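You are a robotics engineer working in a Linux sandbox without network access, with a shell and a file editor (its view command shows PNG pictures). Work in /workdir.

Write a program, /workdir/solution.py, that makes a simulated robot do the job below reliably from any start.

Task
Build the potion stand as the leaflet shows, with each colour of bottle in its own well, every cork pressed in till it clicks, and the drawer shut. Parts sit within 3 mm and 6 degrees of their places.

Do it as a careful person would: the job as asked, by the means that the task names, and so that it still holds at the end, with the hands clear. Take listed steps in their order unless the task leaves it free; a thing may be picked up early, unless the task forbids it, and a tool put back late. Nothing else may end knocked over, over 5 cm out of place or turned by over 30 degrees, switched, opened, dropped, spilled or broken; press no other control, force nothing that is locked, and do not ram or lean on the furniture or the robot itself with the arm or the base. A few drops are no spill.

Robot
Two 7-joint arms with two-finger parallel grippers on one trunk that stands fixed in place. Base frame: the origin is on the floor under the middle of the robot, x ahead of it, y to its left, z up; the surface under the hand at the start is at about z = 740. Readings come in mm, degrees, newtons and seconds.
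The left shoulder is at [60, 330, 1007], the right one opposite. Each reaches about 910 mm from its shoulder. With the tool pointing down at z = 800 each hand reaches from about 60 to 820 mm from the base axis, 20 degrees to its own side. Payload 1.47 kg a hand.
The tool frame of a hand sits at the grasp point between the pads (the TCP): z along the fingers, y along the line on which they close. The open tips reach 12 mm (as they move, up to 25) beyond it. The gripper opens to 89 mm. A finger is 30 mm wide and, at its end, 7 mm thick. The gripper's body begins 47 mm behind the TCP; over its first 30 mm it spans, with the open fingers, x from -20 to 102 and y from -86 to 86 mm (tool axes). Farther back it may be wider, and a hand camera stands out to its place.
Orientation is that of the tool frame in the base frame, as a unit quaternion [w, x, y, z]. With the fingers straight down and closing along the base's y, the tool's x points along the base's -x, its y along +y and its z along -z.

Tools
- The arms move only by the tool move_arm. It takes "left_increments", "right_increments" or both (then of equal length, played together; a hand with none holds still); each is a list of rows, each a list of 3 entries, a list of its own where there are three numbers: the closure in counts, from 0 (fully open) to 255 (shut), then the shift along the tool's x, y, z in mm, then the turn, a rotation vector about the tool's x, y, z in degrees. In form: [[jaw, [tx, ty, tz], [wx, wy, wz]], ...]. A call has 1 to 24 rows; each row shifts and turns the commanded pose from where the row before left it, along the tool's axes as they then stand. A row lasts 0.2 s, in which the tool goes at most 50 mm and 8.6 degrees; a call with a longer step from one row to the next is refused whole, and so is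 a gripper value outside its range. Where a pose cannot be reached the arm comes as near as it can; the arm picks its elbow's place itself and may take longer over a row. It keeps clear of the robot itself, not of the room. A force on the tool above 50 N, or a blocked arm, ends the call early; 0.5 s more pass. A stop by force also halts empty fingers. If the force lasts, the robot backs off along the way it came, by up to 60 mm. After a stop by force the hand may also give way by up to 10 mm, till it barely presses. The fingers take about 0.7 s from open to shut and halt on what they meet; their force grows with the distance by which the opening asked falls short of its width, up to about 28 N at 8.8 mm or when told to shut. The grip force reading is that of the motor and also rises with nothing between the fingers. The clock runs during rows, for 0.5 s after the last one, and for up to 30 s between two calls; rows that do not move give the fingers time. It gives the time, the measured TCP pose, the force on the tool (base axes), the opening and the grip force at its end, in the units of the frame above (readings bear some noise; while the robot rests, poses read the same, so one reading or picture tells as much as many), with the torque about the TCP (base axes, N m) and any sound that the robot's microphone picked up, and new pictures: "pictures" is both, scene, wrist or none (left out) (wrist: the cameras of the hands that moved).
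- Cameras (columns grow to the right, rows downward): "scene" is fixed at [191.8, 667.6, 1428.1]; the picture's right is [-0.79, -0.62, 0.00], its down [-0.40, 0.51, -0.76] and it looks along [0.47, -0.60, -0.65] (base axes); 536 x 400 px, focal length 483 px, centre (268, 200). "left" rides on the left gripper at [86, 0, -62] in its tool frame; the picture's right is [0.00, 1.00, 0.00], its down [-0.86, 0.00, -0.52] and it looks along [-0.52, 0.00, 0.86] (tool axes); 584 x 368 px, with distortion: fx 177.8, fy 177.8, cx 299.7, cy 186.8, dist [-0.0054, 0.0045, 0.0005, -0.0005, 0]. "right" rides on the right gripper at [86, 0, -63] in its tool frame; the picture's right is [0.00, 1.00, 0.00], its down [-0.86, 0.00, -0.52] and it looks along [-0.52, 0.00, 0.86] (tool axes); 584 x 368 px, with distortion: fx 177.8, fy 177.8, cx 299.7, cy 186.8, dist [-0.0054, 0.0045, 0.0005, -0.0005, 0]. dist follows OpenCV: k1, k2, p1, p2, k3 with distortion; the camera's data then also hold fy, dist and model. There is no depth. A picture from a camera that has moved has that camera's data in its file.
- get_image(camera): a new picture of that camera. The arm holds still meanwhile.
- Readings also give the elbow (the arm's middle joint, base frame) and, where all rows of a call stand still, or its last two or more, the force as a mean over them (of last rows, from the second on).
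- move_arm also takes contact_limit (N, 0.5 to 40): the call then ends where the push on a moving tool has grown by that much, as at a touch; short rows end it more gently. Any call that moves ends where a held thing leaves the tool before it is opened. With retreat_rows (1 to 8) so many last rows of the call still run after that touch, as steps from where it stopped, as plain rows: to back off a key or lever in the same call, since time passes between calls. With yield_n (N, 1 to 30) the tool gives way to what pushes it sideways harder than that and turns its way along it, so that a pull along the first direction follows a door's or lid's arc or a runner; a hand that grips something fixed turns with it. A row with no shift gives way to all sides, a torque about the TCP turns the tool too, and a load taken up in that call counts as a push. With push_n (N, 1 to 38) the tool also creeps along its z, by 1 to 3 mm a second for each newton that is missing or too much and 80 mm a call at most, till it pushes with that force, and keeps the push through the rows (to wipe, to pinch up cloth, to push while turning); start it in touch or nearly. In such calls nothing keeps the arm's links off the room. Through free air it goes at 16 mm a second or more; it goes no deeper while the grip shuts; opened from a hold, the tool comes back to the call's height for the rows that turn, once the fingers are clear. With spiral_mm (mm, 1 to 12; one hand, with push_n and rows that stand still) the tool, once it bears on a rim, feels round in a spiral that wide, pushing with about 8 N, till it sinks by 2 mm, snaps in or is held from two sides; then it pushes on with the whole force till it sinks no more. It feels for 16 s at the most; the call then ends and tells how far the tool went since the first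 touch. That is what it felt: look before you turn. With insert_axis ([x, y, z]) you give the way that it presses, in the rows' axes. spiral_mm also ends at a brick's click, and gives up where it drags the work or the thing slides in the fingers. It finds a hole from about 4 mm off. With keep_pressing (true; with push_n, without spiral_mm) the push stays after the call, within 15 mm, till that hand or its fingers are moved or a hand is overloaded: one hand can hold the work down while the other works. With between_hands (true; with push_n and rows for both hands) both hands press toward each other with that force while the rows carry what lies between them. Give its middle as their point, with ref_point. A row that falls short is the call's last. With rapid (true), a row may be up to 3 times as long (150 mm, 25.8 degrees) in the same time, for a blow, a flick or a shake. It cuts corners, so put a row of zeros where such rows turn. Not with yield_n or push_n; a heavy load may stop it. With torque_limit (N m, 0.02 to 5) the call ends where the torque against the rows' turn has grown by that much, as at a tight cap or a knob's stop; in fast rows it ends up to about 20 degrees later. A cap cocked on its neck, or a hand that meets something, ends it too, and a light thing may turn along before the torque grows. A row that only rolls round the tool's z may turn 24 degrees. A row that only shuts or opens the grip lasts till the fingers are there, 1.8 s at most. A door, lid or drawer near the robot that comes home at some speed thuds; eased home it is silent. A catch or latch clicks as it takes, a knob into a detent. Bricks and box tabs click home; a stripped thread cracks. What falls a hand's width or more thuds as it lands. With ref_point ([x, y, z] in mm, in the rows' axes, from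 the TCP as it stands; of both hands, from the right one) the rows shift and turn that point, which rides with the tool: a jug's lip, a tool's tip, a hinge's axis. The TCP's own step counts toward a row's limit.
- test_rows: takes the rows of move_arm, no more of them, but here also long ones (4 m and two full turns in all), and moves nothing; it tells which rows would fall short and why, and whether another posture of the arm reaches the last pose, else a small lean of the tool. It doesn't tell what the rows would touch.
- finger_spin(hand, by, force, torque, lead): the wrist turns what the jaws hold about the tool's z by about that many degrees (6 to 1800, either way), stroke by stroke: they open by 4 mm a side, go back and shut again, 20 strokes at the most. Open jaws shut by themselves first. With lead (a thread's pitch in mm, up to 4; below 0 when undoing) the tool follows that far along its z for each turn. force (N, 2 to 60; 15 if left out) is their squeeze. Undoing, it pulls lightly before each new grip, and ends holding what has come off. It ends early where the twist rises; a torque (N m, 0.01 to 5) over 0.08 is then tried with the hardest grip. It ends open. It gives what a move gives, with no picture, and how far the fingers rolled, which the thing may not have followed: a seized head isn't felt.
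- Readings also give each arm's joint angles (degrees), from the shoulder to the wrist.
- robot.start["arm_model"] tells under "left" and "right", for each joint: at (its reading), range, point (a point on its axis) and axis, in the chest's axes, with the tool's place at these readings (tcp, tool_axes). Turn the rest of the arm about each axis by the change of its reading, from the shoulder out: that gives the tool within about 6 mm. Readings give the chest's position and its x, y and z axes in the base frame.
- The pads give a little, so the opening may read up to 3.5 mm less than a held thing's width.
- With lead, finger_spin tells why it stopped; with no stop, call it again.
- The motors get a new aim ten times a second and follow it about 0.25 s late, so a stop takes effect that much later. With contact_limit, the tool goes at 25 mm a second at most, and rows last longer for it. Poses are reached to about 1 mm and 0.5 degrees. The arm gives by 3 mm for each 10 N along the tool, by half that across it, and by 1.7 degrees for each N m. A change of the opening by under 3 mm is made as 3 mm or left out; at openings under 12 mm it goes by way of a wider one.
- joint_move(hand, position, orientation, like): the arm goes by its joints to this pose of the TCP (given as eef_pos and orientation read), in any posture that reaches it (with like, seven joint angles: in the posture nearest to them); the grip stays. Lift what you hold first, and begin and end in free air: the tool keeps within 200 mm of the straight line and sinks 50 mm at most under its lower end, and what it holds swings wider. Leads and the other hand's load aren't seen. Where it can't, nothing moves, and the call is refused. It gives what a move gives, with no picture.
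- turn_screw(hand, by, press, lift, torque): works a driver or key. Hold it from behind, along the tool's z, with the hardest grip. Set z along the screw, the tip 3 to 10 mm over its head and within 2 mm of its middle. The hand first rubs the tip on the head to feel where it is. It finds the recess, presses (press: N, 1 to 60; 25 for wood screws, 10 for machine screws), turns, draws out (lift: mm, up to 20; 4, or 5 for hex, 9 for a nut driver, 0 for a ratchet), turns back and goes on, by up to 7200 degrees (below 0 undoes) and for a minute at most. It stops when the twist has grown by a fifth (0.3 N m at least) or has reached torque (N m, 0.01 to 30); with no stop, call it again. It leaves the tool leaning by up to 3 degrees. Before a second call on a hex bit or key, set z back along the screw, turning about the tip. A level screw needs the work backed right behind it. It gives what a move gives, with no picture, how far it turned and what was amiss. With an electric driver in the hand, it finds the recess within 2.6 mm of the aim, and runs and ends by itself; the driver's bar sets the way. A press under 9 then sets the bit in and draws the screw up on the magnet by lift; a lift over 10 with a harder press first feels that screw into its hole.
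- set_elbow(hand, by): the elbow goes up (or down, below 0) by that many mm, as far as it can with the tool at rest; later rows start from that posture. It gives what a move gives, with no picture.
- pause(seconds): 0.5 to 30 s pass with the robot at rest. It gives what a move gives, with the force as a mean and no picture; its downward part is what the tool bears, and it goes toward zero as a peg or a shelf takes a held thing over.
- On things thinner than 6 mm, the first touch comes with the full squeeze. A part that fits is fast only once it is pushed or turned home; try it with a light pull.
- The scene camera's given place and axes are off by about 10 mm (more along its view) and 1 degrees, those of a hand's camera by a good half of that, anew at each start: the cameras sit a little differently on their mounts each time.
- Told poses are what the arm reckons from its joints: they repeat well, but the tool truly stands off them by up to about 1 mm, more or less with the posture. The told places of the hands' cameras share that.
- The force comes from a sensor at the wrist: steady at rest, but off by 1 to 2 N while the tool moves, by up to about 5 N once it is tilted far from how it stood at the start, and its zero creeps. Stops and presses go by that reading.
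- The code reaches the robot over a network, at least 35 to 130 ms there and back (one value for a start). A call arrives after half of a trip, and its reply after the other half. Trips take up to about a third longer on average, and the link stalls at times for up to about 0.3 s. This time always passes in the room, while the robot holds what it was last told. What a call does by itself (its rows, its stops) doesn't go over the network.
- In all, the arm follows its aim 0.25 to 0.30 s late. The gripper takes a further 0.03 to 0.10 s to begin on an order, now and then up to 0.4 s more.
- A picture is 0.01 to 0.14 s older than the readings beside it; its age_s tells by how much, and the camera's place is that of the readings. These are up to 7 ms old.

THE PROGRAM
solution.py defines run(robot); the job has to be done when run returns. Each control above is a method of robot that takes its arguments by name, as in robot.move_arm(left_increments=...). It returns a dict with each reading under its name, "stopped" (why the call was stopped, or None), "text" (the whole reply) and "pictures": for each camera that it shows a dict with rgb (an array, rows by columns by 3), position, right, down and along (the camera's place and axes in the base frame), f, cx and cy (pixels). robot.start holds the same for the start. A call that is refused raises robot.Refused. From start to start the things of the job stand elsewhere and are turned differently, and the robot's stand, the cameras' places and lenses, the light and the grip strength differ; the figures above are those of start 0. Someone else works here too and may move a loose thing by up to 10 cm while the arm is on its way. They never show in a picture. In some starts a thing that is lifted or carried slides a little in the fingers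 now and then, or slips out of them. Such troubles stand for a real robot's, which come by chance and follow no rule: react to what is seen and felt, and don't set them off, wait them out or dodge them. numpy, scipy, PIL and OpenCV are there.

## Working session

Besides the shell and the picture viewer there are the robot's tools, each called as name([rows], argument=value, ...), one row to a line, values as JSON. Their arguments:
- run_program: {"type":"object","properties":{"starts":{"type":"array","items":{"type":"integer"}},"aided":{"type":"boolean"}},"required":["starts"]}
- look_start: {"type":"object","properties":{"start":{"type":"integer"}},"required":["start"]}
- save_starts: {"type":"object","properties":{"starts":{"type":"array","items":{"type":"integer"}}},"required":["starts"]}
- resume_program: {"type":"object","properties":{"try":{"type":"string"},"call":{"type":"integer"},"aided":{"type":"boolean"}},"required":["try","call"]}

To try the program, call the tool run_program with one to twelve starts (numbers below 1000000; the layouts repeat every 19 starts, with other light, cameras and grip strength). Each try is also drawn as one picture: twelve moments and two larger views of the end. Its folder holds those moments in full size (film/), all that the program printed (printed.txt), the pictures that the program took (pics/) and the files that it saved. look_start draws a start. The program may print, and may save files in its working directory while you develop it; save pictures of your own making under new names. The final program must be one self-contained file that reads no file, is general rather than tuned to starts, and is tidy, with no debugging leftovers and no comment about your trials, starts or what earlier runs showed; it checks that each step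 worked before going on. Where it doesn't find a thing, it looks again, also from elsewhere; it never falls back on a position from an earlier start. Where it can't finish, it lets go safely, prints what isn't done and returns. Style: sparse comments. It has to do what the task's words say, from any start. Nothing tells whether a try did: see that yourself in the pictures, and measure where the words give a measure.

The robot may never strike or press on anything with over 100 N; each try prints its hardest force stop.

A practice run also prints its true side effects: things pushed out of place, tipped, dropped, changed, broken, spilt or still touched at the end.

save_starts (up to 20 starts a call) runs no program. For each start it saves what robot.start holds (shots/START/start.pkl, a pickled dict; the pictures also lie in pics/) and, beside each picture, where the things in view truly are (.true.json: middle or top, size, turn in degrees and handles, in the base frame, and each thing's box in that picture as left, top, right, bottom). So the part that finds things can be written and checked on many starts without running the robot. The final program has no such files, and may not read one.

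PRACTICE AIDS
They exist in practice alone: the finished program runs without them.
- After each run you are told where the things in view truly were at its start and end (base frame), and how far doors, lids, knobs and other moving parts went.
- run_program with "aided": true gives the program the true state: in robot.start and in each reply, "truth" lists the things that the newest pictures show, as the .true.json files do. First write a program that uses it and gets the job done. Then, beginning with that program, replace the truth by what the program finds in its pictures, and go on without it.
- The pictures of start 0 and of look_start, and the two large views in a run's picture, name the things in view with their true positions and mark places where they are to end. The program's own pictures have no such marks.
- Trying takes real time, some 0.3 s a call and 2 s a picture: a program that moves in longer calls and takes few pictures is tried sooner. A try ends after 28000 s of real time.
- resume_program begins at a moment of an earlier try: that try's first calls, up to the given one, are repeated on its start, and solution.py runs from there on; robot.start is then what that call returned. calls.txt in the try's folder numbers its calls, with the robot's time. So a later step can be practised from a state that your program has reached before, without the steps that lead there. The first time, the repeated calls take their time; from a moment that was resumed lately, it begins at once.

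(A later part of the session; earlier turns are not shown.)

```bash
cd /workdir && cmp solution.py /tmp/final_040.py && echo same && wc -l src/* solution.py && cat src/70_find.py
```

```text
same
   148 src/10_kin.py
   137 src/20_shape.py
   228 src/30_view.py
   144 src/40_kit.py
   170 src/50_hand.py
   256 src/60_world.py
   184 src/70_find.py
   127 src/72_hunt.py
   197 src/75_plan.py
   712 src/80_build.py
  2275 solution.py
  4578 total


# ---------------------------------------------------------------- finding things

FIXED = [1e-3] * 6
BRASS = (0.25, -1.0)
ON_END, OVER, FLAT = spin("y", 90), spin("x", 180), spin("x", 90)
RESTS = {BOTTLE: [np.eye(4), ON_END], CORK: [ON_END, OVER, np.eye(4)], DRAWER: [np.eye(4), OVER, ON_END],
         SIDE: [FLAT, inv(FLAT)], SIGN: [ON_END, inv(ON_END)],
         LOWER_SHELF: [np.eye(4), OVER, ON_END, inv(ON_END)], UPPER_SHELF: [np.eye(4), OVER, ON_END, inv(ON_END)]}


def sweep(views, shape, seeds, half, step, others=joined(), most=200):
    """Slides each seed pose over a level grid; the best pose of each with its score, best first."""
    line = np.arange(-half, half + 0.1, step)
    grid = np.array([(x, y, 0) for x in line for y in line])
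    found = []
    for seed in seeds:
        score, total = 0.0, 4.0
        for view in views:
            P, _, normal, _, weight = view.outline(shape, seed, others, most)
            if len(P):
                score, total = score + view.match(P + grid[:, None], normal, weight), total + weight.sum()
        if total > 4:
            found.append((np.max(score) / total, moved(seed, grid[np.argmax(score)])))
    return sorted(found, key=lambda f: -f[0])


def finger_fit(hand, picture):
    view = View(picture, hand.mount, joined(), (0.05, 0.03))
    return Fit(finger_edges(hand.opening), hand.pose, FIXED, views=[view])


def align_camera(hand, fingers):
    """Finds where the camera really sits from the outlines of its own fingers; says how well these agree."""
    views, grid = [f.views[0] for f in fingers], np.array(list(product(np.arange(-21, 22, 3.0), repeat=3)))
    hand.mount.x, score, tries = np.zeros(6), 0.0, []
    for f, view in zip(fingers, views):
        P, _, normal, _, weight = view.outline(f.shape, f.pose)
        score = score + view.match(P - (grid @ view.told[:3, :3].T)[:, None], normal, weight)
    for start in grid[np.argsort(-score)[:6]]:
        hand.mount.x = np.r_[start, 0, 0, 0]
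        Problem(views, fingers, mounts=True).solve((4, 3, 2, 1.5))
        tries.append((np.mean([f.support for f in fingers]), hand.mount.x))
    support, hand.mount.x = max(tries, key=lambda t: t[0])
    return support


def find_board(views):
    seeds = [shift(x, y, TABLE_HEIGHT + MAT_THICKNESS) @ spin("z", a)
             for x, y, a in product(range(330, 800, 80), range(-240, 250, 80), range(-12, 13, 3))]
    fits = []
    for _, seed in sweep(views, BOARD, seeds, 40, 8, most=300)[:6]:
        fit = Fit(BOARD, seed, [8, 8, 4, 0.2, 0.2, 2])
        fit.scatter(views)
        for view in views:
            view.wobble = Unknown([1, 1, 1, 0.6, 0.6, 0.6])
        Problem(views, [fit]).solve((5, 4, 3, 2, 1.5))
        fits.append(fit)
    return max(fits, key=lambda f: f.support, default=None)


def likeness(rgb, white, tint):
    """From 0 to 1, how well colours agree with a tint: (red, blue) against green, as logarithms over the mat's."""
    light = np.log((np.maximum(rgb, 0) + 6) / (white + 6))
    chroma, size = light[..., ::2] - light[..., 1:2], np.linalg.norm(tint)
    along = chroma @ unit(tint)
    aside = chroma @ (unit(tint)[::-1] * (1, -1))
    return np.clip(2.5 * along / size - 0.75, 0, 1) * np.exp(-(aside / (0.06 + 0.15 * np.abs(along))) ** 2)


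def resting(thing):
    """The ways in which a thing can lie on a level top: frames with their origin under its middle."""
    poses = []
    for R in RESTS[thing.shape]:
        P = corners(placed(thing.shape.boxes, R))
        middle = (P.min(0) + P.max(0)) / 2
        poses.append(shift(-middle[0], -middle[1], -P[:, 2].min()) @ R)
    return poses


class Search:
    """Finds loose things in a set of views: first by colour, seen from above, then by their edges."""

    STEP = 2.5

    def __init__(self, world, views, centre, half):
        self.world, self.views, self.fits = world, views, {}
        n = int(half / self.STEP)
        self.grid = patch(span(centre[0], n * self.STEP), span(centre[1], n * self.STEP), self.STEP - 1e-6)
        self.grid = self.grid.reshape(2 * n + 1, -1, 3)

    @cached_property
    def maps(self):
        """Each view laid onto a plane just over the mat, with the weight that its cells have."""
        P = self.grid.reshape(-1, 3) + (self.world.board.pose[2, 3] + 4.5) * UP
        out = []
        for view in self.views:
            weight = np.clip((460 - np.linalg.norm(P - view.pose[:3, 3], axis=1)) / 250, 0, 1) ** 2
            near = np.nonzero(weight)[0]
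            weight[near] *= view.shows(P[near], grown(self.world.solids(), 1.5))
            uv = np.float32(view.project(P)).reshape(*self.grid.shape[:2], 2)
            top = cv2.remap(view.image, uv, None, cv2.INTER_LINEAR, borderMode=cv2.BORDER_REPLICATE)
            out.append((top, np.float32(weight).reshape(top.shape[:2]), view.white))
        return out

    def spots(self, thing):
        """The likeliest places of a thing on the bench, by its colour."""
        size = np.sort(np.ptp(corners(thing.shape.boxes), axis=0))[1] / self.STEP
        heat = total = 0.0
        for top, weight, white in self.maps:
            like = likeness(top, white, thing.tint)
            if thing.shape is CORK:
                plain = cv2.medianBlur(np.uint8(np.clip(top, 0, 255)), 15)
                odd = np.linalg.norm(np.log((top + 6) / (plain + 6.0)), axis=2)
                like = like * np.clip(odd / 0.4 - 0.15, 0, 1)
            heat = heat + np.sqrt(cv2.GaussianBlur(np.float32(like * (weight > 0)), (0, 0), size / 3)) * weight
            total = total + weight
        heat = np.float32(heat / (total + 0.1))
        if thing.shape is CORK:
            heat -= 0.7 * np.maximum(*[cv2.morphologyEx(heat, cv2.MORPH_OPEN, np.ones(k)) for k in ((1, 19), (19, 1))])
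        peaks = np.argwhere((heat == cv2.dilate(heat, np.ones((int(size) | 1,) * 2))) & (heat > 0.2))
        spots = [(heat[i, j], self.grid[i, j] + self.world.height(self.grid[i, j]) * UP) for i, j in peaks]
        others = self.world.solids([thing, *self.world.nudgeable(thing)])
        free = [s for s in spots if point_gaps(s[1][None] + 4.5 * UP, others).min() > 1]
        return sorted(free, key=lambda s: -s[0])[:12]

    def nearest(self, p, others):
        views = [v for v in self.views if v.shows(p[None] + 10 * UP, others, 8)[0]]
        return sorted(views, key=lambda v: np.linalg.norm(v.pose[:3, 3] - p))

    def fit(self, thing, p):
        """The best fit of a bottle or cork that rests near a point."""
        others = grown(self.world.solids([thing]), 1)
        views, size = self.nearest(p, others)[:4], np.ptp(corners(thing.shape.boxes), axis=0).max()
        seeds = [frame(p) @ spin("z", a) @ rest for rest in resting(thing)
                 for a in range(0, 360, 360 if abs(rest[2, 2]) > 0.9 else 20)]
        fits = [Fit(thing.shape, seed, [3, 3, 2, 4, 4, 10], views=views)
                for _, seed in sweep(views, thing.shape, seeds, 2 + size / 3, 1.5 + size / 80, others)[:5]]
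        for fit in fits:
            Problem(views, [fit], others, steady=True).solve()
        return max(fits, key=lambda f: f.support, default=None)

    def on_bench(self, thing, least=0.48):
        """The best fit of a bottle or cork that rests on the bench; places that have misled before count for less."""
        best, most, others = None, 0.1, self.world.solids([thing, *self.world.nudgeable(thing)])
        for heat, p in self.spots(thing):
            if heat > most:
                key = thing.shape, *p
                if key not in self.fits:
                    self.fits[key] = self.fit(thing, p)
                fit = self.fits[key]
                if fit and fit.support > least and fit.seen > 30 and box_gap(fit.boxes(), others) > -3.1:
                    merit = heat * fit.support * 0.75 ** self.world.doubts(fit.pose)
                    if merit > most:
                        best, most = fit, merit
        return best

    def faintly(self, thing):
        """Like on_bench, for a poor picture or little contrast; a close view has the last word."""
        return self.on_bench(thing, 0.36) if thing.shape in ROUND else None

    def anywhere(self, thing):
        places = [] if thing.pose is None else [thing.pose[:3, 3] * (1, 1, 0) + self.world.board.pose[2, 3] * UP]
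        for _, p in self.spots(thing):
            if len(places) < 4 and all(np.linalg.norm(p - other) > 90 for other in places):
                places.append(p)
        for p in places:
            views = self.nearest(p, joined())[:5]
            fit = Hunt(self.world, views, thing).run(p, 120) if len(views) > 1 else None
            if fit:
                return fit
        return None

    def find(self, thing, way=None):
        """Gives a thing its pose if it is there; says whether it was."""
        fit = (way or (Search.on_bench if thing.shape in ROUND else Search.anywhere))(self, thing)
        if fit:
            twins = [fit.pose, fit.pose @ spin("z", 180)][:1 + (thing.shape in (*SHELVES, SIGN))]
            thing.pose, thing.lost = min(twins, key=lambda T: thing.pose is None or gap(T, thing.pose)[1]), False
            for cork in self.world.nudgeable(thing):
                cork.lost = box_gap(cork.boxes(), thing.boxes()) < -2.5
            log("found", thing.name, fit.pose[:3, 3], fit.pose[:3, 2], fit.support)
        return fit is not None
```

```bash
cd /workdir && cat src/40_kit.py
```

```text
# ---------------------------------------------------------------- the kit and the gripper, in mm
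# Each part's frame is upright as in the finished stand: x to the back, y to the left.

XZ = frame(R=[[1, 0, 0], [0, 0, -1], [0, 1, 0]])
YZ = frame(R=[[0, 0, 1], [1, 0, 0], [0, 1, 0]])
HOLE = (0, 1, 1)
TABLE_HEIGHT = 740.0
MAT_THICKNESS = 6.0
MAT_SPAN = (-200, 320), (-360, 360)
BASE_THICKNESS = 13.6


def span(middle, half):
    return middle - half, middle + half


def make_board():
    """The mat with the leaflet and the holders; the origin is on the mat, under the base's place."""
    leaflet = shift(122.2, 0, 5.3) @ spin("y", 30)
    s = Shape(box((0, 4), span(0, 210), (-3, 296), leaflet), box((122, 300), span(0, 210), (0, 4)))
    s.rim(rectangle((-198.6, 318.5), span(0, 358.7)), 0)
    s.rim(rectangle(span(0, 210), (0, 294))[::-1], 0, -1, T=leaflet @ YZ)
    for y in (-135, 135):
        s.prism(rectangle(span(30, 56.2), span(y, 9.2)), (0, 19.5))
        s.boxes = joined(s.boxes, box(span(30, 56.2), span(y, 9.2), (0, 19.5)))
    for x, y in ((-145, 80), (-145, 140), (-152, 245), (-145, 300), (-90, 290)):
        s.rim(rectangle(span(x, 11), span(y, 11)), 6, 1, HOLE)
        s.rim(rectangle(span(x, 5), span(y, 5))[::-1], 6, 1, HOLE)
        walls = [box((5, 11), span(0, 11), (0, 6), shift(x, y) @ spin("z", a)) for a in range(0, 360, 90)]
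        s.boxes = joined(s.boxes, *walls)
    for k in (-1, 1):
        rails = [box(span(x, 25), span(45 * k - 260, 5), (0, 13)) for x in (-145, -70)]
        s.boxes = joined(s.boxes, *rails, box(span(80, 8), span(36 * k - 255, 7), (0, 10)))
    return s


def make_base():
    s = Shape(box(span(0, 60), span(0, 85), (-BASE_THICKNESS, 0)), box((-3.5, 1), span(0, 50), (0, 8)))
    s.prism(rectangle(span(0, 60), span(0, 85)), (-13.3, 0), (0, -1, 0))
    for y, x in product((-62, 62), (span(-30, 7.35), span(32, 13.3))):
        s.rim(rectangle(x, span(y, 3.3))[::-1], 0, 1, HOLE)
    return s


def make_side():
    blocks = [((-50, 50), (0, 34)), ((-37, -23), (-7.5, 5)), ((19, 45), (-7.5, 5)), ((-35, -21), (0, 46)),
              ((-6, 50), (0, 74)), ((7, 21), (0, 86)), ((35, 50), (0, 148)), ((35, 41), (0, 160)),
              ((44, 50), (0, 160))]
    s = Shape(*[box(x, (-3, 3), z) for x, z in blocks])
    s.prism([(-49.8, 0), (-36.9, 0), (-36.9, -7.5), (-23.1, -7.5), (-23.1, 0), (19, 0), (19, -7.5), (45, -7.5),
             (45, 0), (49.8, 0), (49.8, 159.9), (44.4, 159.9), (44.4, 147.8), (40.6, 147.8), (40.6, 159.9),
             (35.2, 159.9), (35.2, 73.8), (20.8, 73.8), (20.8, 85.8), (7.2, 85.8), (7.2, 73.8), (-5.7, 73.8),
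             (-5.7, 33.7), (-21.2, 33.7), (-21.2, 45.8), (-34.8, 45.8), (-34.8, 33.7), (-49.8, 33.7)],
            (-2.85, 2.85), T=XZ)
    return s


def make_shelf(wells):
    s = Shape(box(span(0, 19), span(0, 75), (0, 10)))
    s.prism(rectangle(span(0, 19.1), span(0, 75)), (0.6, 10), (0, 0, 1))
    for y in (-62, 62):
        s.rim(rectangle(span(0, 7.2), span(y, 3.15))[::-1], 10, 1, HOLE)
    for y in wells:
        s.rim(circle(0, y, 12.42)[::-1], 10, 1, HOLE)
    return s


def make_sign():
    blocks = [((-75, 75), (10, 26)), ((-58, 58), (0, 26)), ((-75, -66), (0, 26)), ((66, 75), (0, 26)),
              ((-34, 34), (0, 34.5)), ((-14, 14), (0, 39.5))]
    s = Shape(*[box((-1.5, 1.5), y, z) for y, z in blocks])
    notches = [p for y in (-62, 62) for p in ((y - 3.4, 0), (y - 3.4, 9.9), (y + 3.4, 9.9), (y + 3.4, 0))]
    arch = [(y, np.sqrt(108 ** 2 - y * y) - 67.8) for y in np.linspace(53.6, -53.6, 13)]
    s.prism([(-74.9, 0), *notches, (74.9, 0), (74.9, 26), *arch, (-74.9, 26)], (-1.5, 1.5), T=YZ)
    return s


def make_drawer():
    x, y, z, knob = span(0, 23), span(0, 58.3), (0, 32), shift(-23, 0, 16.2) @ spin("y", -90)
    walls = [b for k in (-1, 1) for b in (box(span(21 * k, 2), y, z), box(x, span(56.3 * k, 2), z))]
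    s = Shape(box(x, y, (0, 3)), *walls, drum(5.7, (5.6, 13.7), knob))
    s.prism(rectangle(span(0, 22.9), span(0, 58.15)), (0, 31.7))
    s.rim(rectangle(span(0, 22.9), span(0, 58.15)), 4.2, 0)
    s.rim(rectangle(span(0, 19.05), span(0, 54.3))[::-1], 31.7, 1, (0, 0, 1))
    s.lathe([(0, 5.6), (6.15, 5.6), (6.15, 13.7), (0, 13.7)], T=knob, n=16)
    return s


def make_bottle():
    s = Shape(drum(11.2, (0, 28)), drum(9.3, (0, 32)), drum(7.1, (0, 45.5)))
    s.lathe([(0, 0.6), (11.6, 0.6), (11.6, 26.9), (10.85, 30.1), (7.6, 34.7), (7.6, 45.5), (4.75, 45.5),
             (4.75, 45.4)], [(11.6, 16.2), (11.6, 21.7)])
    return s


def make_cork():
    s = Shape(drum(7.0, (0, 12.6)), drum(4.4, (-8.2, 1)))
    s.lathe([(0, -8.2), (3.5, -8.2), (4.6, -6.7), (4.6, 0), (7.3, 0), (7.3, 12.5), (0, 12.5)])
    return s


BOARD, BASE, SIDE, SIGN = make_board(), make_base(), make_side(), make_sign()
DRAWER, BOTTLE, CORK = make_drawer(), make_bottle(), make_cork()
LOWER_SHELF, UPPER_SHELF = make_shelf((-36, 0, 36)), make_shelf((-20, 20))
ROUND, SHELVES = (BOTTLE, CORK), (LOWER_SHELF, UPPER_SHELF)


def tip_reach(opening):
    return np.sqrt(55 ** 2 - (opening / 2 - 9) ** 2) - 30.04


def finger_edges(opening):
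    s = Shape()
    for k in (-1, 1):
        T = shift(0, k * opening / 2, tip_reach(opening)) @ np.diag([1.0, k, 1, 1])
        dark = (1, -1, 0)
        s.edge((15.15, 2.5, -2.03), (15.15, 5, -2.03), (1, 0, 0), (0, 0, 1), dark, T, 0.6)
        if opening > 30:
            s.edge((-15.3, 0.23, -38), (-15.3, 0.23, -5), (0, -1, 0), (-1, 0, 0), dark, T)
            s.edge((-10, 0.18, -1.07), (10, 0.18, -1.07), (0, -1, 0), (0, 0, 1), dark, T)
        else:
            s.edge((7.94, 9, -11.9), (7.94, 11.5, -11.9), (1, 0, 0), (0, 0, 1), dark, T, 0.6)
        if opening < 60:
            s.edge((17.75, 6.02, -12), (17.75, 6.02, -4), (1, 0, 0), (0, 1, 0), dark, T, 2)
            s.edge((10.66, 12.5, -36), (10.66, 12.5, -18), (1, 0, 0), (0, 1, 0), dark, T, 2)
    return s


@cache
def finger_boxes(opening, narrowest=None):
    """The fingers and their links, swept from one opening to a narrower one."""
    narrowest = opening if narrowest is None else narrowest
    a, b = narrowest / 2, opening / 2
    near, far = sorted((tip_reach(opening), tip_reach(narrowest)))
    return joined(*[box(span(0, x), (k * inner, k * outer), (near - back, far - front)) for k in (-1, 1)
                    for x, inner, outer, back, front in ((15.3, a, b + 7, 45, 0), (11, a, b + 13, 45, 12),
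                                                         (19, a, b + 27, 65, 38), (19, a, min(b + 52, 86), 100, 56))])


PALM = joined(box(span(0, 29), span(0, 52), (-95, -42)), box(span(0, 38), span(0, 46), (-185, -95)))
WRIST = joined(PALM, box(span(0, 40), span(0, 40), (-290, -185)), box((-58, -30), span(0, 16), (-117, -78)),
               box((70, 111), span(0, 17), (-97, -55)), box((35, 85), span(0, 12), (-122, -85)))
```

```bash
cd /workdir && cat src/80_build.py | sed -n 1,380p
```

```text
# ---------------------------------------------------------------- the job

WELLS = {"yellow": (14, 20, 78), "pink": (14, -20, 78), "green": (-28, 0, 38), "red": (-28, 36, 38),
         "blue": (-28, -36, 38)}
TINTS = {"yellow": (0.2, -1.05), "pink": (0.62, 0.3), "red": (1.0, -0.06), "green": (-0.58, -0.78),
         "blue": (-0.27, 0.62)}
WOOD = (0.17, -0.16)
BENCH = np.r_[patch((-260, 110), (-380, 420), 30),
              patch((130, 200), (220, 420), 30), patch((130, 200), (-380, -220), 30)]
HOLDERS = [(0, 0, BASE_THICKNESS), (30, 135, 7.5), (30, -135, 7.5), (-145, -260, 9), (-70, -260, 9), (80, -255, 0)]
WIDE = (4, 3, 2, 1.5, 1.2)

JOINTS = {SIDE: [(-30, 0, -7.5), (32, 0, -7.5)], LOWER_SHELF: [(0, 62, 0), (0, -62, 0)],
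          UPPER_SHELF: [(0, 62, 0), (0, -62, 0)], SIGN: [(0, 62, 0), (0, -62, 0)],
          DRAWER: [(23, 58, 16), (23, -58, 16)], BOTTLE: [(0, 0, 0)], CORK: [(0, 0, -8)]}
PLAY = {BASE: (0.5, 0.5, 0.3, 0.05, 0.05, 0.3), SIDE: (0.5, 0.5, 0.3, 0.5, 0.2, 0.4),
        LOWER_SHELF: (0.6, 0.6, 0.3, 0.2, 0.4, 0.4), UPPER_SHELF: (0.6, 0.8, 0.3, 0.2, 0.4, 0.4),
        SIGN: (0.6, 1.5, 0.4, 0.3, 2, 0.4), DRAWER: (1, 0.7, 0.3, 0.2, 0.2, 0.5),
        BOTTLE: (0.8, 0.9, 0.4, 1.5, 1.5, 0.01), CORK: (1.2, 1.2, 0.7, 1.5, 1.5, 0.01)}


class Builder(World):
    def __init__(self, robot):
        super().__init__(robot)
        self.base = Thing("base", BASE)
        self.sides = [Thing(name, SIDE, (0.27, 0.4), shift(0, y, 0), [self.base], 7.5)
                      for name, y in (("left side", 62), ("right side", -62))]
        self.shelves = [Thing("three-well shelf", LOWER_SHELF, WOOD, shift(-28, 0, 33.5), self.sides, 12),
                        Thing("two-well shelf", UPPER_SHELF, WOOD, shift(14, 0, 73.5), self.sides, 12)]
        self.sign = Thing("sign", SIGN, (0.085, -0.1), shift(42.5, 0, 138), self.sides, 22)
        self.drawer = Thing("drawer", DRAWER, (-0.35, -0.35), shift(-26.7, 0, 0), self.sides, 46)
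        self.bottles = [Thing(f"{colour} bottle", BOTTLE, TINTS[colour], shift(*p), [self.shelves[p[0] > 0]], 6)
                        for colour, p in WELLS.items()]
        self.corks = [Thing(f"cork of the {b.name}", CORK, (0.27, -0.31), b.seat @ shift(z=45.5), [b], 8.2)
                      for b in self.bottles]
        self.parts = [*self.sides, *self.shelves, self.sign, self.drawer, *self.bottles, *self.corks]
        self.things += [self.base, *self.parts]
        self.base.placed = self.base.done = True
        self.stance, self.fingers = None, []

    def calibrate(self):
        """Aligns each camera on its own fingers and finds the mat; says if all that was seen well."""
        self.fingers, views, aligned = [], [], True
        for hand in self.hands:
            fingers = []
            for opening in 18, 50, 89:
                hand.open(opening)
                fingers.append(finger_fit(hand, hand.snapshot()))
            aligned &= align_camera(hand, fingers) > 0.5
            self.fingers += fingers
            views.append(self.view(hand, hand.picture))
        board = find_board(views)
        log("calibrate", aligned, board and board.support)
        if aligned and board and board.support > 0.62:
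            self.board.pose, self.board.lost = board.pose, False
        return not self.board.lost

    def get_bearings(self):
        for turned in 20, -40, 40, -20:
            if self.calibrate():
                return
            for hand in self.hands:
                hand.line(moved(hand.aimed, (-30, 0, 25)) @ spin("z", turned))
        raise Trouble("the mat with the kit isn't to be found")

    def take_stock(self):
        """Checks which parts are in their holders on the mat, and finds the others."""
        for thing, holder in zip(self.things[1:], HOLDERS):
            thing.pose, thing.lost = self.board.pose @ shift(*holder), False
        views = list(self.survey(carry(self.board.pose, BENCH)))
        known = [t for t in self.things if not t.lost]
        fits = [Fit(t.shape, t.pose, [2, 2, 1, 0.3, 0.3, 0.5], views=views) for t in known]
        Problem(views + [f.views[0] for f in self.fingers], fits + self.fingers, mounts=True).solve(WIDE)
        for t, f in zip(known, fits):
            t.pose, t.lost = f.pose, bool(t in self.parts and f.support < 0.5)
        log("stock", [round(f.support, 2) for f in fits], self.board.pose[:3, 3])
        if fits[known.index(self.base)].support < 0.5:
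            self.base.pose = self.fit_stand(views, [self.base], self.solids([self.base])).pose
        for group in [t for t in self.parts if t.lost and t not in self.corks], self.corks:
            search = Search(self, views, carry(self.board.pose, (-30, 20, 0)), 430)
            for thing in group:
                search.find(thing)

    def target(self, thing):
        """Where a part belongs, going by the parts that take it."""
        R, p = self.base.pose[:3, :3], thing.seat[:3, 3]
        if len(thing.hosts) == 1:
            host = thing.hosts[0]
            return frame(carry(host.pose @ inv(host.seat), p), R)
        mouth = np.array([-25, 0, 16] if thing is self.drawer else [0, 0, thing.depth])
        left, right = (carry(side.pose, p + mouth) for side in thing.hosts)
        y = unit(np.cross(R[:, 2], np.cross(left - right, R[:, 2])))
        R = np.c_[np.cross(y, R[:, 2]), y, R[:, 2]]
        return frame((left + right) / 2 - R @ mouth, R)

    def goal(self, thing):
        """The pose in which a hand lets a part go, and the way by which it comes there."""
        T = self.target(thing)
        if thing is self.drawer:
            return T @ shift(-26.5, 0, 0.9), -32 * T[:3, 0]
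        return T @ shift(z=3.5 * (thing.shape is CORK)), (thing.depth + 12) * UP

    def stand(self):
        return [t for t in self.things if t.placed]

    def holder(self, thing):
        return next((h for h in self.hands if h.load is thing), None)

    def lose(self, thing):
        if not self.holder(thing):
            self.doubted.append(thing.pose)
            thing.lost = True

    def loose(self):
        return [t for t in self.parts if not t.placed and not t.lost]

    # -------------------------------------------------------------- looking

    def seek(self, thing):
        """Looks for a lost part: round its last place first, then all over the bench."""
        bench, searches = carry(self.board.pose, BENCH), []
        areas = [] if thing.pose is None else [(thing.pose[:3, 3], 110)]
        for centre, half in areas + [(bench.mean(0), 470)]:
            points = patch(span(centre[0], half), span(centre[1], half), 10 + half / 16, self.board.pose[2, 3])
            stages, views = (2, 4, 6) if thing.shape in ROUND else (4,), []
            for view in self.survey(points[points[:, 0] > bench[:, 0].min() - 30], 3.5 if half < 200 else 2.5):
                views.append(view)
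                if len(views) in stages and half < 200 and Search(self, views, centre, half + 30).find(thing):
                    return
            searches += [Search(self, views, centre, half + 30)] * bool(views)
            if views and searches[-1].find(thing):
                return
        last_resorts = [(s, Search.anywhere) for s in searches[:1]] + [(s, Search.faintly) for s in searches[::-1]]
        if not any(search.find(thing, way) for search, way in last_resorts):
            thing.pose, thing.tries = None, thing.tries + 9
            raise Trouble(f"the {thing.name} isn't to be found")

    def confirm(self, thing, view):
        """Checks in a close view that a loose part is still there, and brings its pose up to date.

        Less is asked of the view where a part was doubted before and then found in the same place."""
        others, doubts = grown(self.solids([thing]), 1), self.doubts(thing.pose)
        for slack in (1, 4):
            fit = Fit(thing.shape, thing.pose, np.array([1.5 * slack, 1.5 * slack, 0.4, 0.5, 0.5, 3 * slack]))
            if slack > 1:
                fit.scatter([view], others)
            view.wobble = Unknown([0.3, 0.3, 0.3, 0.05, 0.05, 0.05])
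            Problem([view], [fit], others).solve()
            log("confirm", fit.support, int(fit.seen), fit.x)
            if fit.support > 0.5 - 0.07 * min(doubts, 3) and fit.seen > 10:
                thing.pose = fit.pose
                return
        self.lose(thing)
        raise Trouble(f"the {thing.name} isn't where it was")

    def fit_stand(self, views, parts, others):
        """The stand as one rigid body that is level on the mat."""
        shape = compound([(t.shape, t.seat) for t in parts])
        height, tries = self.board.pose[2, 3] + BASE_THICKNESS, []
        level = shift(*self.base.pose[:2, 3], height) @ spin("z", yaw_of(self.base.pose))

        def starts():
            yield from ((level, slack) for slack in (1, 3, 9))
            if max(t[0] for t in tries) < 0.5:
                seeds = sweep(views, shape, [level @ spin("z", a) for a in range(-40, 41, 4)], 110, 4, others, 120)
                yield from ((seed, 4) for _, seed in seeds[:3])

        for start, slack in starts():
            fit = Fit(shape, start, [slack, slack, 0.7, 0.1, 0.1, slack / 2])
            for view in views:
                view.wobble = Unknown(np.repeat((0.8, 0.2), 3))
            if slack > 1:
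                fit.scatter(views, others)
            Problem(views, [fit], others).solve(WIDE)
            tries.append((fit.support - 0.005 * slack - 0.1 * (start is not level), fit, [v.wobble for v in views]))
            if fit.support > 0.65:
                break
        _, fit, wobbles = max(tries, key=lambda t: t[0])
        for view, wobble in zip(views, wobbles):
            view.wobble = wobble
        return fit

    def fit_part(self, views, thing, others):
        """A part near where it is thought to be; in the fingers it may have slid down and turned."""
        hand = self.holder(thing)
        if hand:
            anchor = hand.pose @ shift(z=tip_reach(hand.width) - 8)
            down = -unit(UP - hand.pose[2, 1] * hand.pose[:3, 1])
            fits = [Fit(thing.shape, thing.pose, [1.5, 0.6, 1.5, 1, 3, 1], anchor)]
            fits += [Fit(thing.shape, moved(thing.pose, slid * down), [2.5, 0.6, 2.5, 1, 6, 1], anchor)
                     for slid in range(0, 26, 5)]
        else:
            free = np.array([1, 0.1, 0, 0, 0, 0.1] if thing is self.drawer else [1.0] * 6)
            fits = [Fit(thing.shape, self.target(thing), 0.1 + slack * free) for slack in (1, 3, 8)]
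        for k, fit in enumerate(fits):
            if k:
                fit.scatter(views, others, 4, 200)
            Problem(views, [fit], others, steady=True).solve()
            if fits[0].support > 0.7:
                break
        log("  part", np.array([100 * f.support for f in fits]).astype(int))
        for fit in fits:
            short = (self.target(thing) - fit.pose)[:3, 3]
            sunk = np.linalg.norm(short) < 40 and short @ unit(self.goal(thing)[1]) > 3.5
            if sunk or (hand and not hand.pinches(placed(thing.shape.boxes, fit.pose))):
                fit.support = 0.0
        size = np.ptp(corners(thing.shape.boxes), axis=0).max()

        def merit(fit):
            far = gap(fit.pose, thing.pose)[0]
            odds = 0.04 * (fit is fits[0]) - 0.003 * far - 0.3 * (far / size) ** 2
            return fit.support * fit.seen / (fit.seen + 8) + odds

        return max(fits, key=merit)

    def measure(self, thing):
        """Fits the stand part by part, and with it one that is held or was just let go; says if that was seen."""
        views = [self.look(h) for h in self.hands]
        hand, parts = self.holder(thing), [t for t in self.stand() if t is not thing]
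        others = grown(self.solids(parts + [thing]), 0.6)
        whole = self.fit_stand(views, parts, joined(others, grown(thing.boxes(), 2)))
        if whole.support < 0.4:
            log("no stand", whole.support, whole.x)
            raise Trouble("the stand isn't where it was")
        for part in parts:
            part.pose = whole.pose @ part.seat
        fit = self.fit_part(views, thing, joined(others, whole.boxes()))
        fits = [Fit(t.shape, t.pose, PLAY[t.shape], t.pose) for t in parts]
        Problem(views, fits + [fit], others).solve((2, 1.5, 1.2, 1.2))
        log("measure", whole.support, int(whole.seen), fit.support, int(fit.seen), whole.x, untwist(inv(fit.anchor) @ fit.pose @ inv(thing.pose) @ fit.anchor))
        for part, f in zip(parts, fits):
            part.pose = f.pose
        if fit.support < 0.42:
            return False
        thing.pose = fit.pose
        if hand:
            hand.grip = inv(hand.pose) @ thing.pose
        return True

    def watch(self, hand, thing, final=None, afresh=True):
        """Brings a hand's camera to where it best shows a part against its seat.

        If the other hand holds the part, final is that hand's pose at the seat."""
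        mate, at = self.other(hand), thing.pose
        pose, obstacles = mate.pose, joined(self.obstacles(), mate.solid())
        hand.open(30)
        if final is not None:
            swept = [placed(mate.boxes(mate.opening + 16, mate.opening), T) for T in (final, final @ shift(z=-45))]
            obstacles = joined(obstacles, *swept)
            pose = moved(final, (self.engagement(thing) + 3) * unit(self.goal(thing)[1]))
            at = pose @ mate.grip
        fits = [Fit(t.shape, T, [3, 3, 3, 2, 2, 2]) for t, T in [(thing, at)] + [(h, h.pose) for h in thing.hosts]]
        joints = list(zip(carry(at, JOINTS[thing.shape]), fits[1:] * 2))
        weights = np.ones(3) - 0.8 * unit(self.goal(thing)[1]) ** 2 * (final is not None)
        others, own = self.solids([thing, *thing.hosts]), self.lens(mate, pose)
        own.blockers, blockers = mate.own_blockers(pose), placed(mate.boxes(), pose)

        def cost(T):
            lens = self.lens(hand, T)
            lens.blockers = joined(lens.blockers, blockers)
            return 4 * max(0.4, Problem([own, lens], fits, others).doubt(joints, weights))

        best = np.inf, None, None
        if not afresh and self.clearance(hand, hand.q, hand.boxes(), obstacles) > 14:
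            best = cost(hand.pose), None, None
        options = self.viewpoints(hand, np.mean([p for p, _ in joints], 0), obstacles, 20)
        options = [(cost(T) + 0.3 + 0.6 * (1 + T[2, 2]), T) for T in options
                   if best[0] > 2.1 and not hand.failed_near(T)
                   and not (afresh and gap(T @ hand.camera, hand.pose @ hand.camera)[0] < 70)]
        for least, T in sorted(options, key=lambda o: o[0]):
            q = self.reachable(hand, T, 20, obstacles) if least < best[0] - 0.1 else None
            if q is not None and least + hand.chain.strain(q)[0] / 3 < best[0] and self.route(hand, T, q):
                best = least + hand.chain.strain(q)[0] / 3, T, q
        log("watch", best[0], best[2])
        if best[1] is not None:
            try:
                self.travel(hand, *best[1:], may_park=False)
            except Trouble:
                hand.failures.append(best[1])
                raise

    # -------------------------------------------------------------- planning

    def engagement(self, thing):
        """How far the hand carries a part into its seat."""
        return np.linalg.norm(self.goal(thing)[1]) - 12 - 3.5 * (thing.shape is CORK)

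    def around_seat(self, thing, ignore=()):
        return self.obstacles([thing, *ignore, *thing.hosts[:thing.shape is CORK]])

    def plan(self, thing, start=None, ignore=()):
        start = thing.pose if start is None else start
        holds = product(self.hands, [grip for grip in GRIPS[thing.shape] if grip.seats])
        return Transfer(holds, thing.shape, start, *self.goal(thing), self.obstacles([thing, *ignore]),
                        self.around_seat(thing, ignore))

    def free_places(self, thing):
        """Yields the poses in which a part can be set down on the mat, place by place; the handiest first."""
        porch = box((-150, 75), span(0, 95), (0, 50), self.base.pose)
        solids = joined(self.solids([thing]), porch)
        radius = np.ptp(corners(thing.shape.boxes), axis=0).max() / 2
        P = carry(self.board.pose, patch((-170, 60), span(0, 320), 20))
        room = point_gaps(P + 3 * UP, solids).min(1) - radius
        ways = [np.linalg.norm(P - p, axis=1) for p in (carry(self.base.pose, (-120, 0, 0)), thing.pose[:3, 3])]
        rests = resting(thing)[:1 + (thing.shape is BOTTLE)]
        if thing.shape is CORK and thing.pose[2, 2] < -0.7:
            rests = [shift(z=13.5) @ spin("y", 125)]
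        for rest in rests:
            turns, taken = [spin("z", a) @ rest for a in range(0, 360, 45)], []
            for p in P[np.argsort(ways[0] + ways[1] / 2 - 6 * np.minimum(room, 35))]:
                if len(taken) < 6 and all(np.linalg.norm(p - other) > 70 for other in taken):
                    poses = [moved(T, p + 0.5 * UP) for T in turns]
                    poses = [T for T in poses if box_gap(placed(thing.shape.boxes, T), solids) > 5]
                    if poses:
                        taken.append(p)
                        yield poses[:1] if thing.shape is BOTTLE and rest[2, 2] > 0.9 else poses

    def detour(self, thing):
        """A transfer to a place from which the part can be seated; None if there is none."""
        obstacles = self.obstacles([thing])
        holds = list(dict.fromkeys((s.hand, s.grip) for s in islice(self.picks(thing, obstacles), 40)))
        for poses in self.free_places(thing) if holds else ():
            options = []
            for pose in poses:
                there = Transfer(holds, thing.shape, thing.pose, pose, 30 * UP, obstacles, obstacles)
                if there.pick:
                    options.append((there.cost + min(20, self.plan(thing, pose).cost), there))
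            if options:
                return min(options, key=lambda o: o[0])[1]
        return None

    def takers(self, giver, hold, thing):
        """The grips by which the other hand can take a part out of this hold, each with its cost of seating it."""
        taker, seat, options = self.other(giver), (*self.goal(thing), self.around_seat(thing)), []
        for grip, twin in product(GRIPS[thing.shape], alike(thing.shape, np.eye(4))):
            turned = Grip(twin @ grip.pose @ shift(z=tip_reach(grip.width)), grip.width, grip.cost, grip.seats)
            if box_gap(turned.swept(taker, 12), hold.swept(giver, 9)) > 5:
                puts = stances(taker, grip, thing.shape, *seat, (9, 4)) if grip.seats else []
                options.append((min(best_stance(puts, 1)[0], 12 + grip.cost + 3 * grip.seats), turned))
        return sorted(options, key=lambda o: o[0])

    def picks(self, thing, obstacles):
        """Yields the stances in which a hand can take a loose part, the best first."""
        more = ASKEW[thing.shape] if thing.shape in ROUND and abs(thing.pose[2, 2]) < 0.7 else []
        options = [s for hand, grip in product(self.hands, GRIPS[thing.shape] + more)
                   for s in pick_ups(hand, grip, thing.shape, thing.pose, obstacles)[:3]]
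        return (s for s in sorted(options, key=lambda s: s.cost) if s.q is not None)

    def relay(self, thing):
        """The best way to pick a part up for handing it over, or None. The tips may touch what it lies on."""
        costs = [(2 * s.cost + s.strain / 2 + cost, s)
                 for s in islice(self.picks(thing, placed(self.obstacles([thing]), shift(z=-1.6))), 12)
                 for cost, _ in self.takers(s.hand, s.grip, thing)[:1]]
        return min(costs, key=lambda c: c[0], default=(0, None))[1]

    def shut_in(self):
        """Bottles and corks near the stand that no hand could take once it is built."""
        built = joined(*[placed(t.shape.boxes, self.base.pose @ t.seat) for t in self.parts if t.shape is not CORK])
        return [t for t in self.loose() if t.shape in ROUND and gap(t.pose, self.base.pose)[0] < 170
                and not any(self.picks(t, joined(self.obstacles(self.loose()), grown(built, 5))))]

    def in_the_way(self, thing):
        """Loose parts that lie on the way to a part's seat."""
        goal, way = self.goal(thing)
        path = joined(*[placed(thing.shape.boxes, moved(goal, way * t)) for t in (0, 0.5, 1)])
        return [t for t in self.loose() if t is not thing and box_gap(t.boxes(), path) < 4]

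    # -------------------------------------------------------------- handling

    def approach(self, stance, pose, q):
        self.stance = stance
        self.make_room(stance.hand, stance.q)
        self.travel(stance.hand, pose, q)

    def pick(self, thing, stance):
        hand, believed = stance.hand, thing.pose
        log("pick", thing.name, tell(stance))
        hand.open(stance.opening)
```

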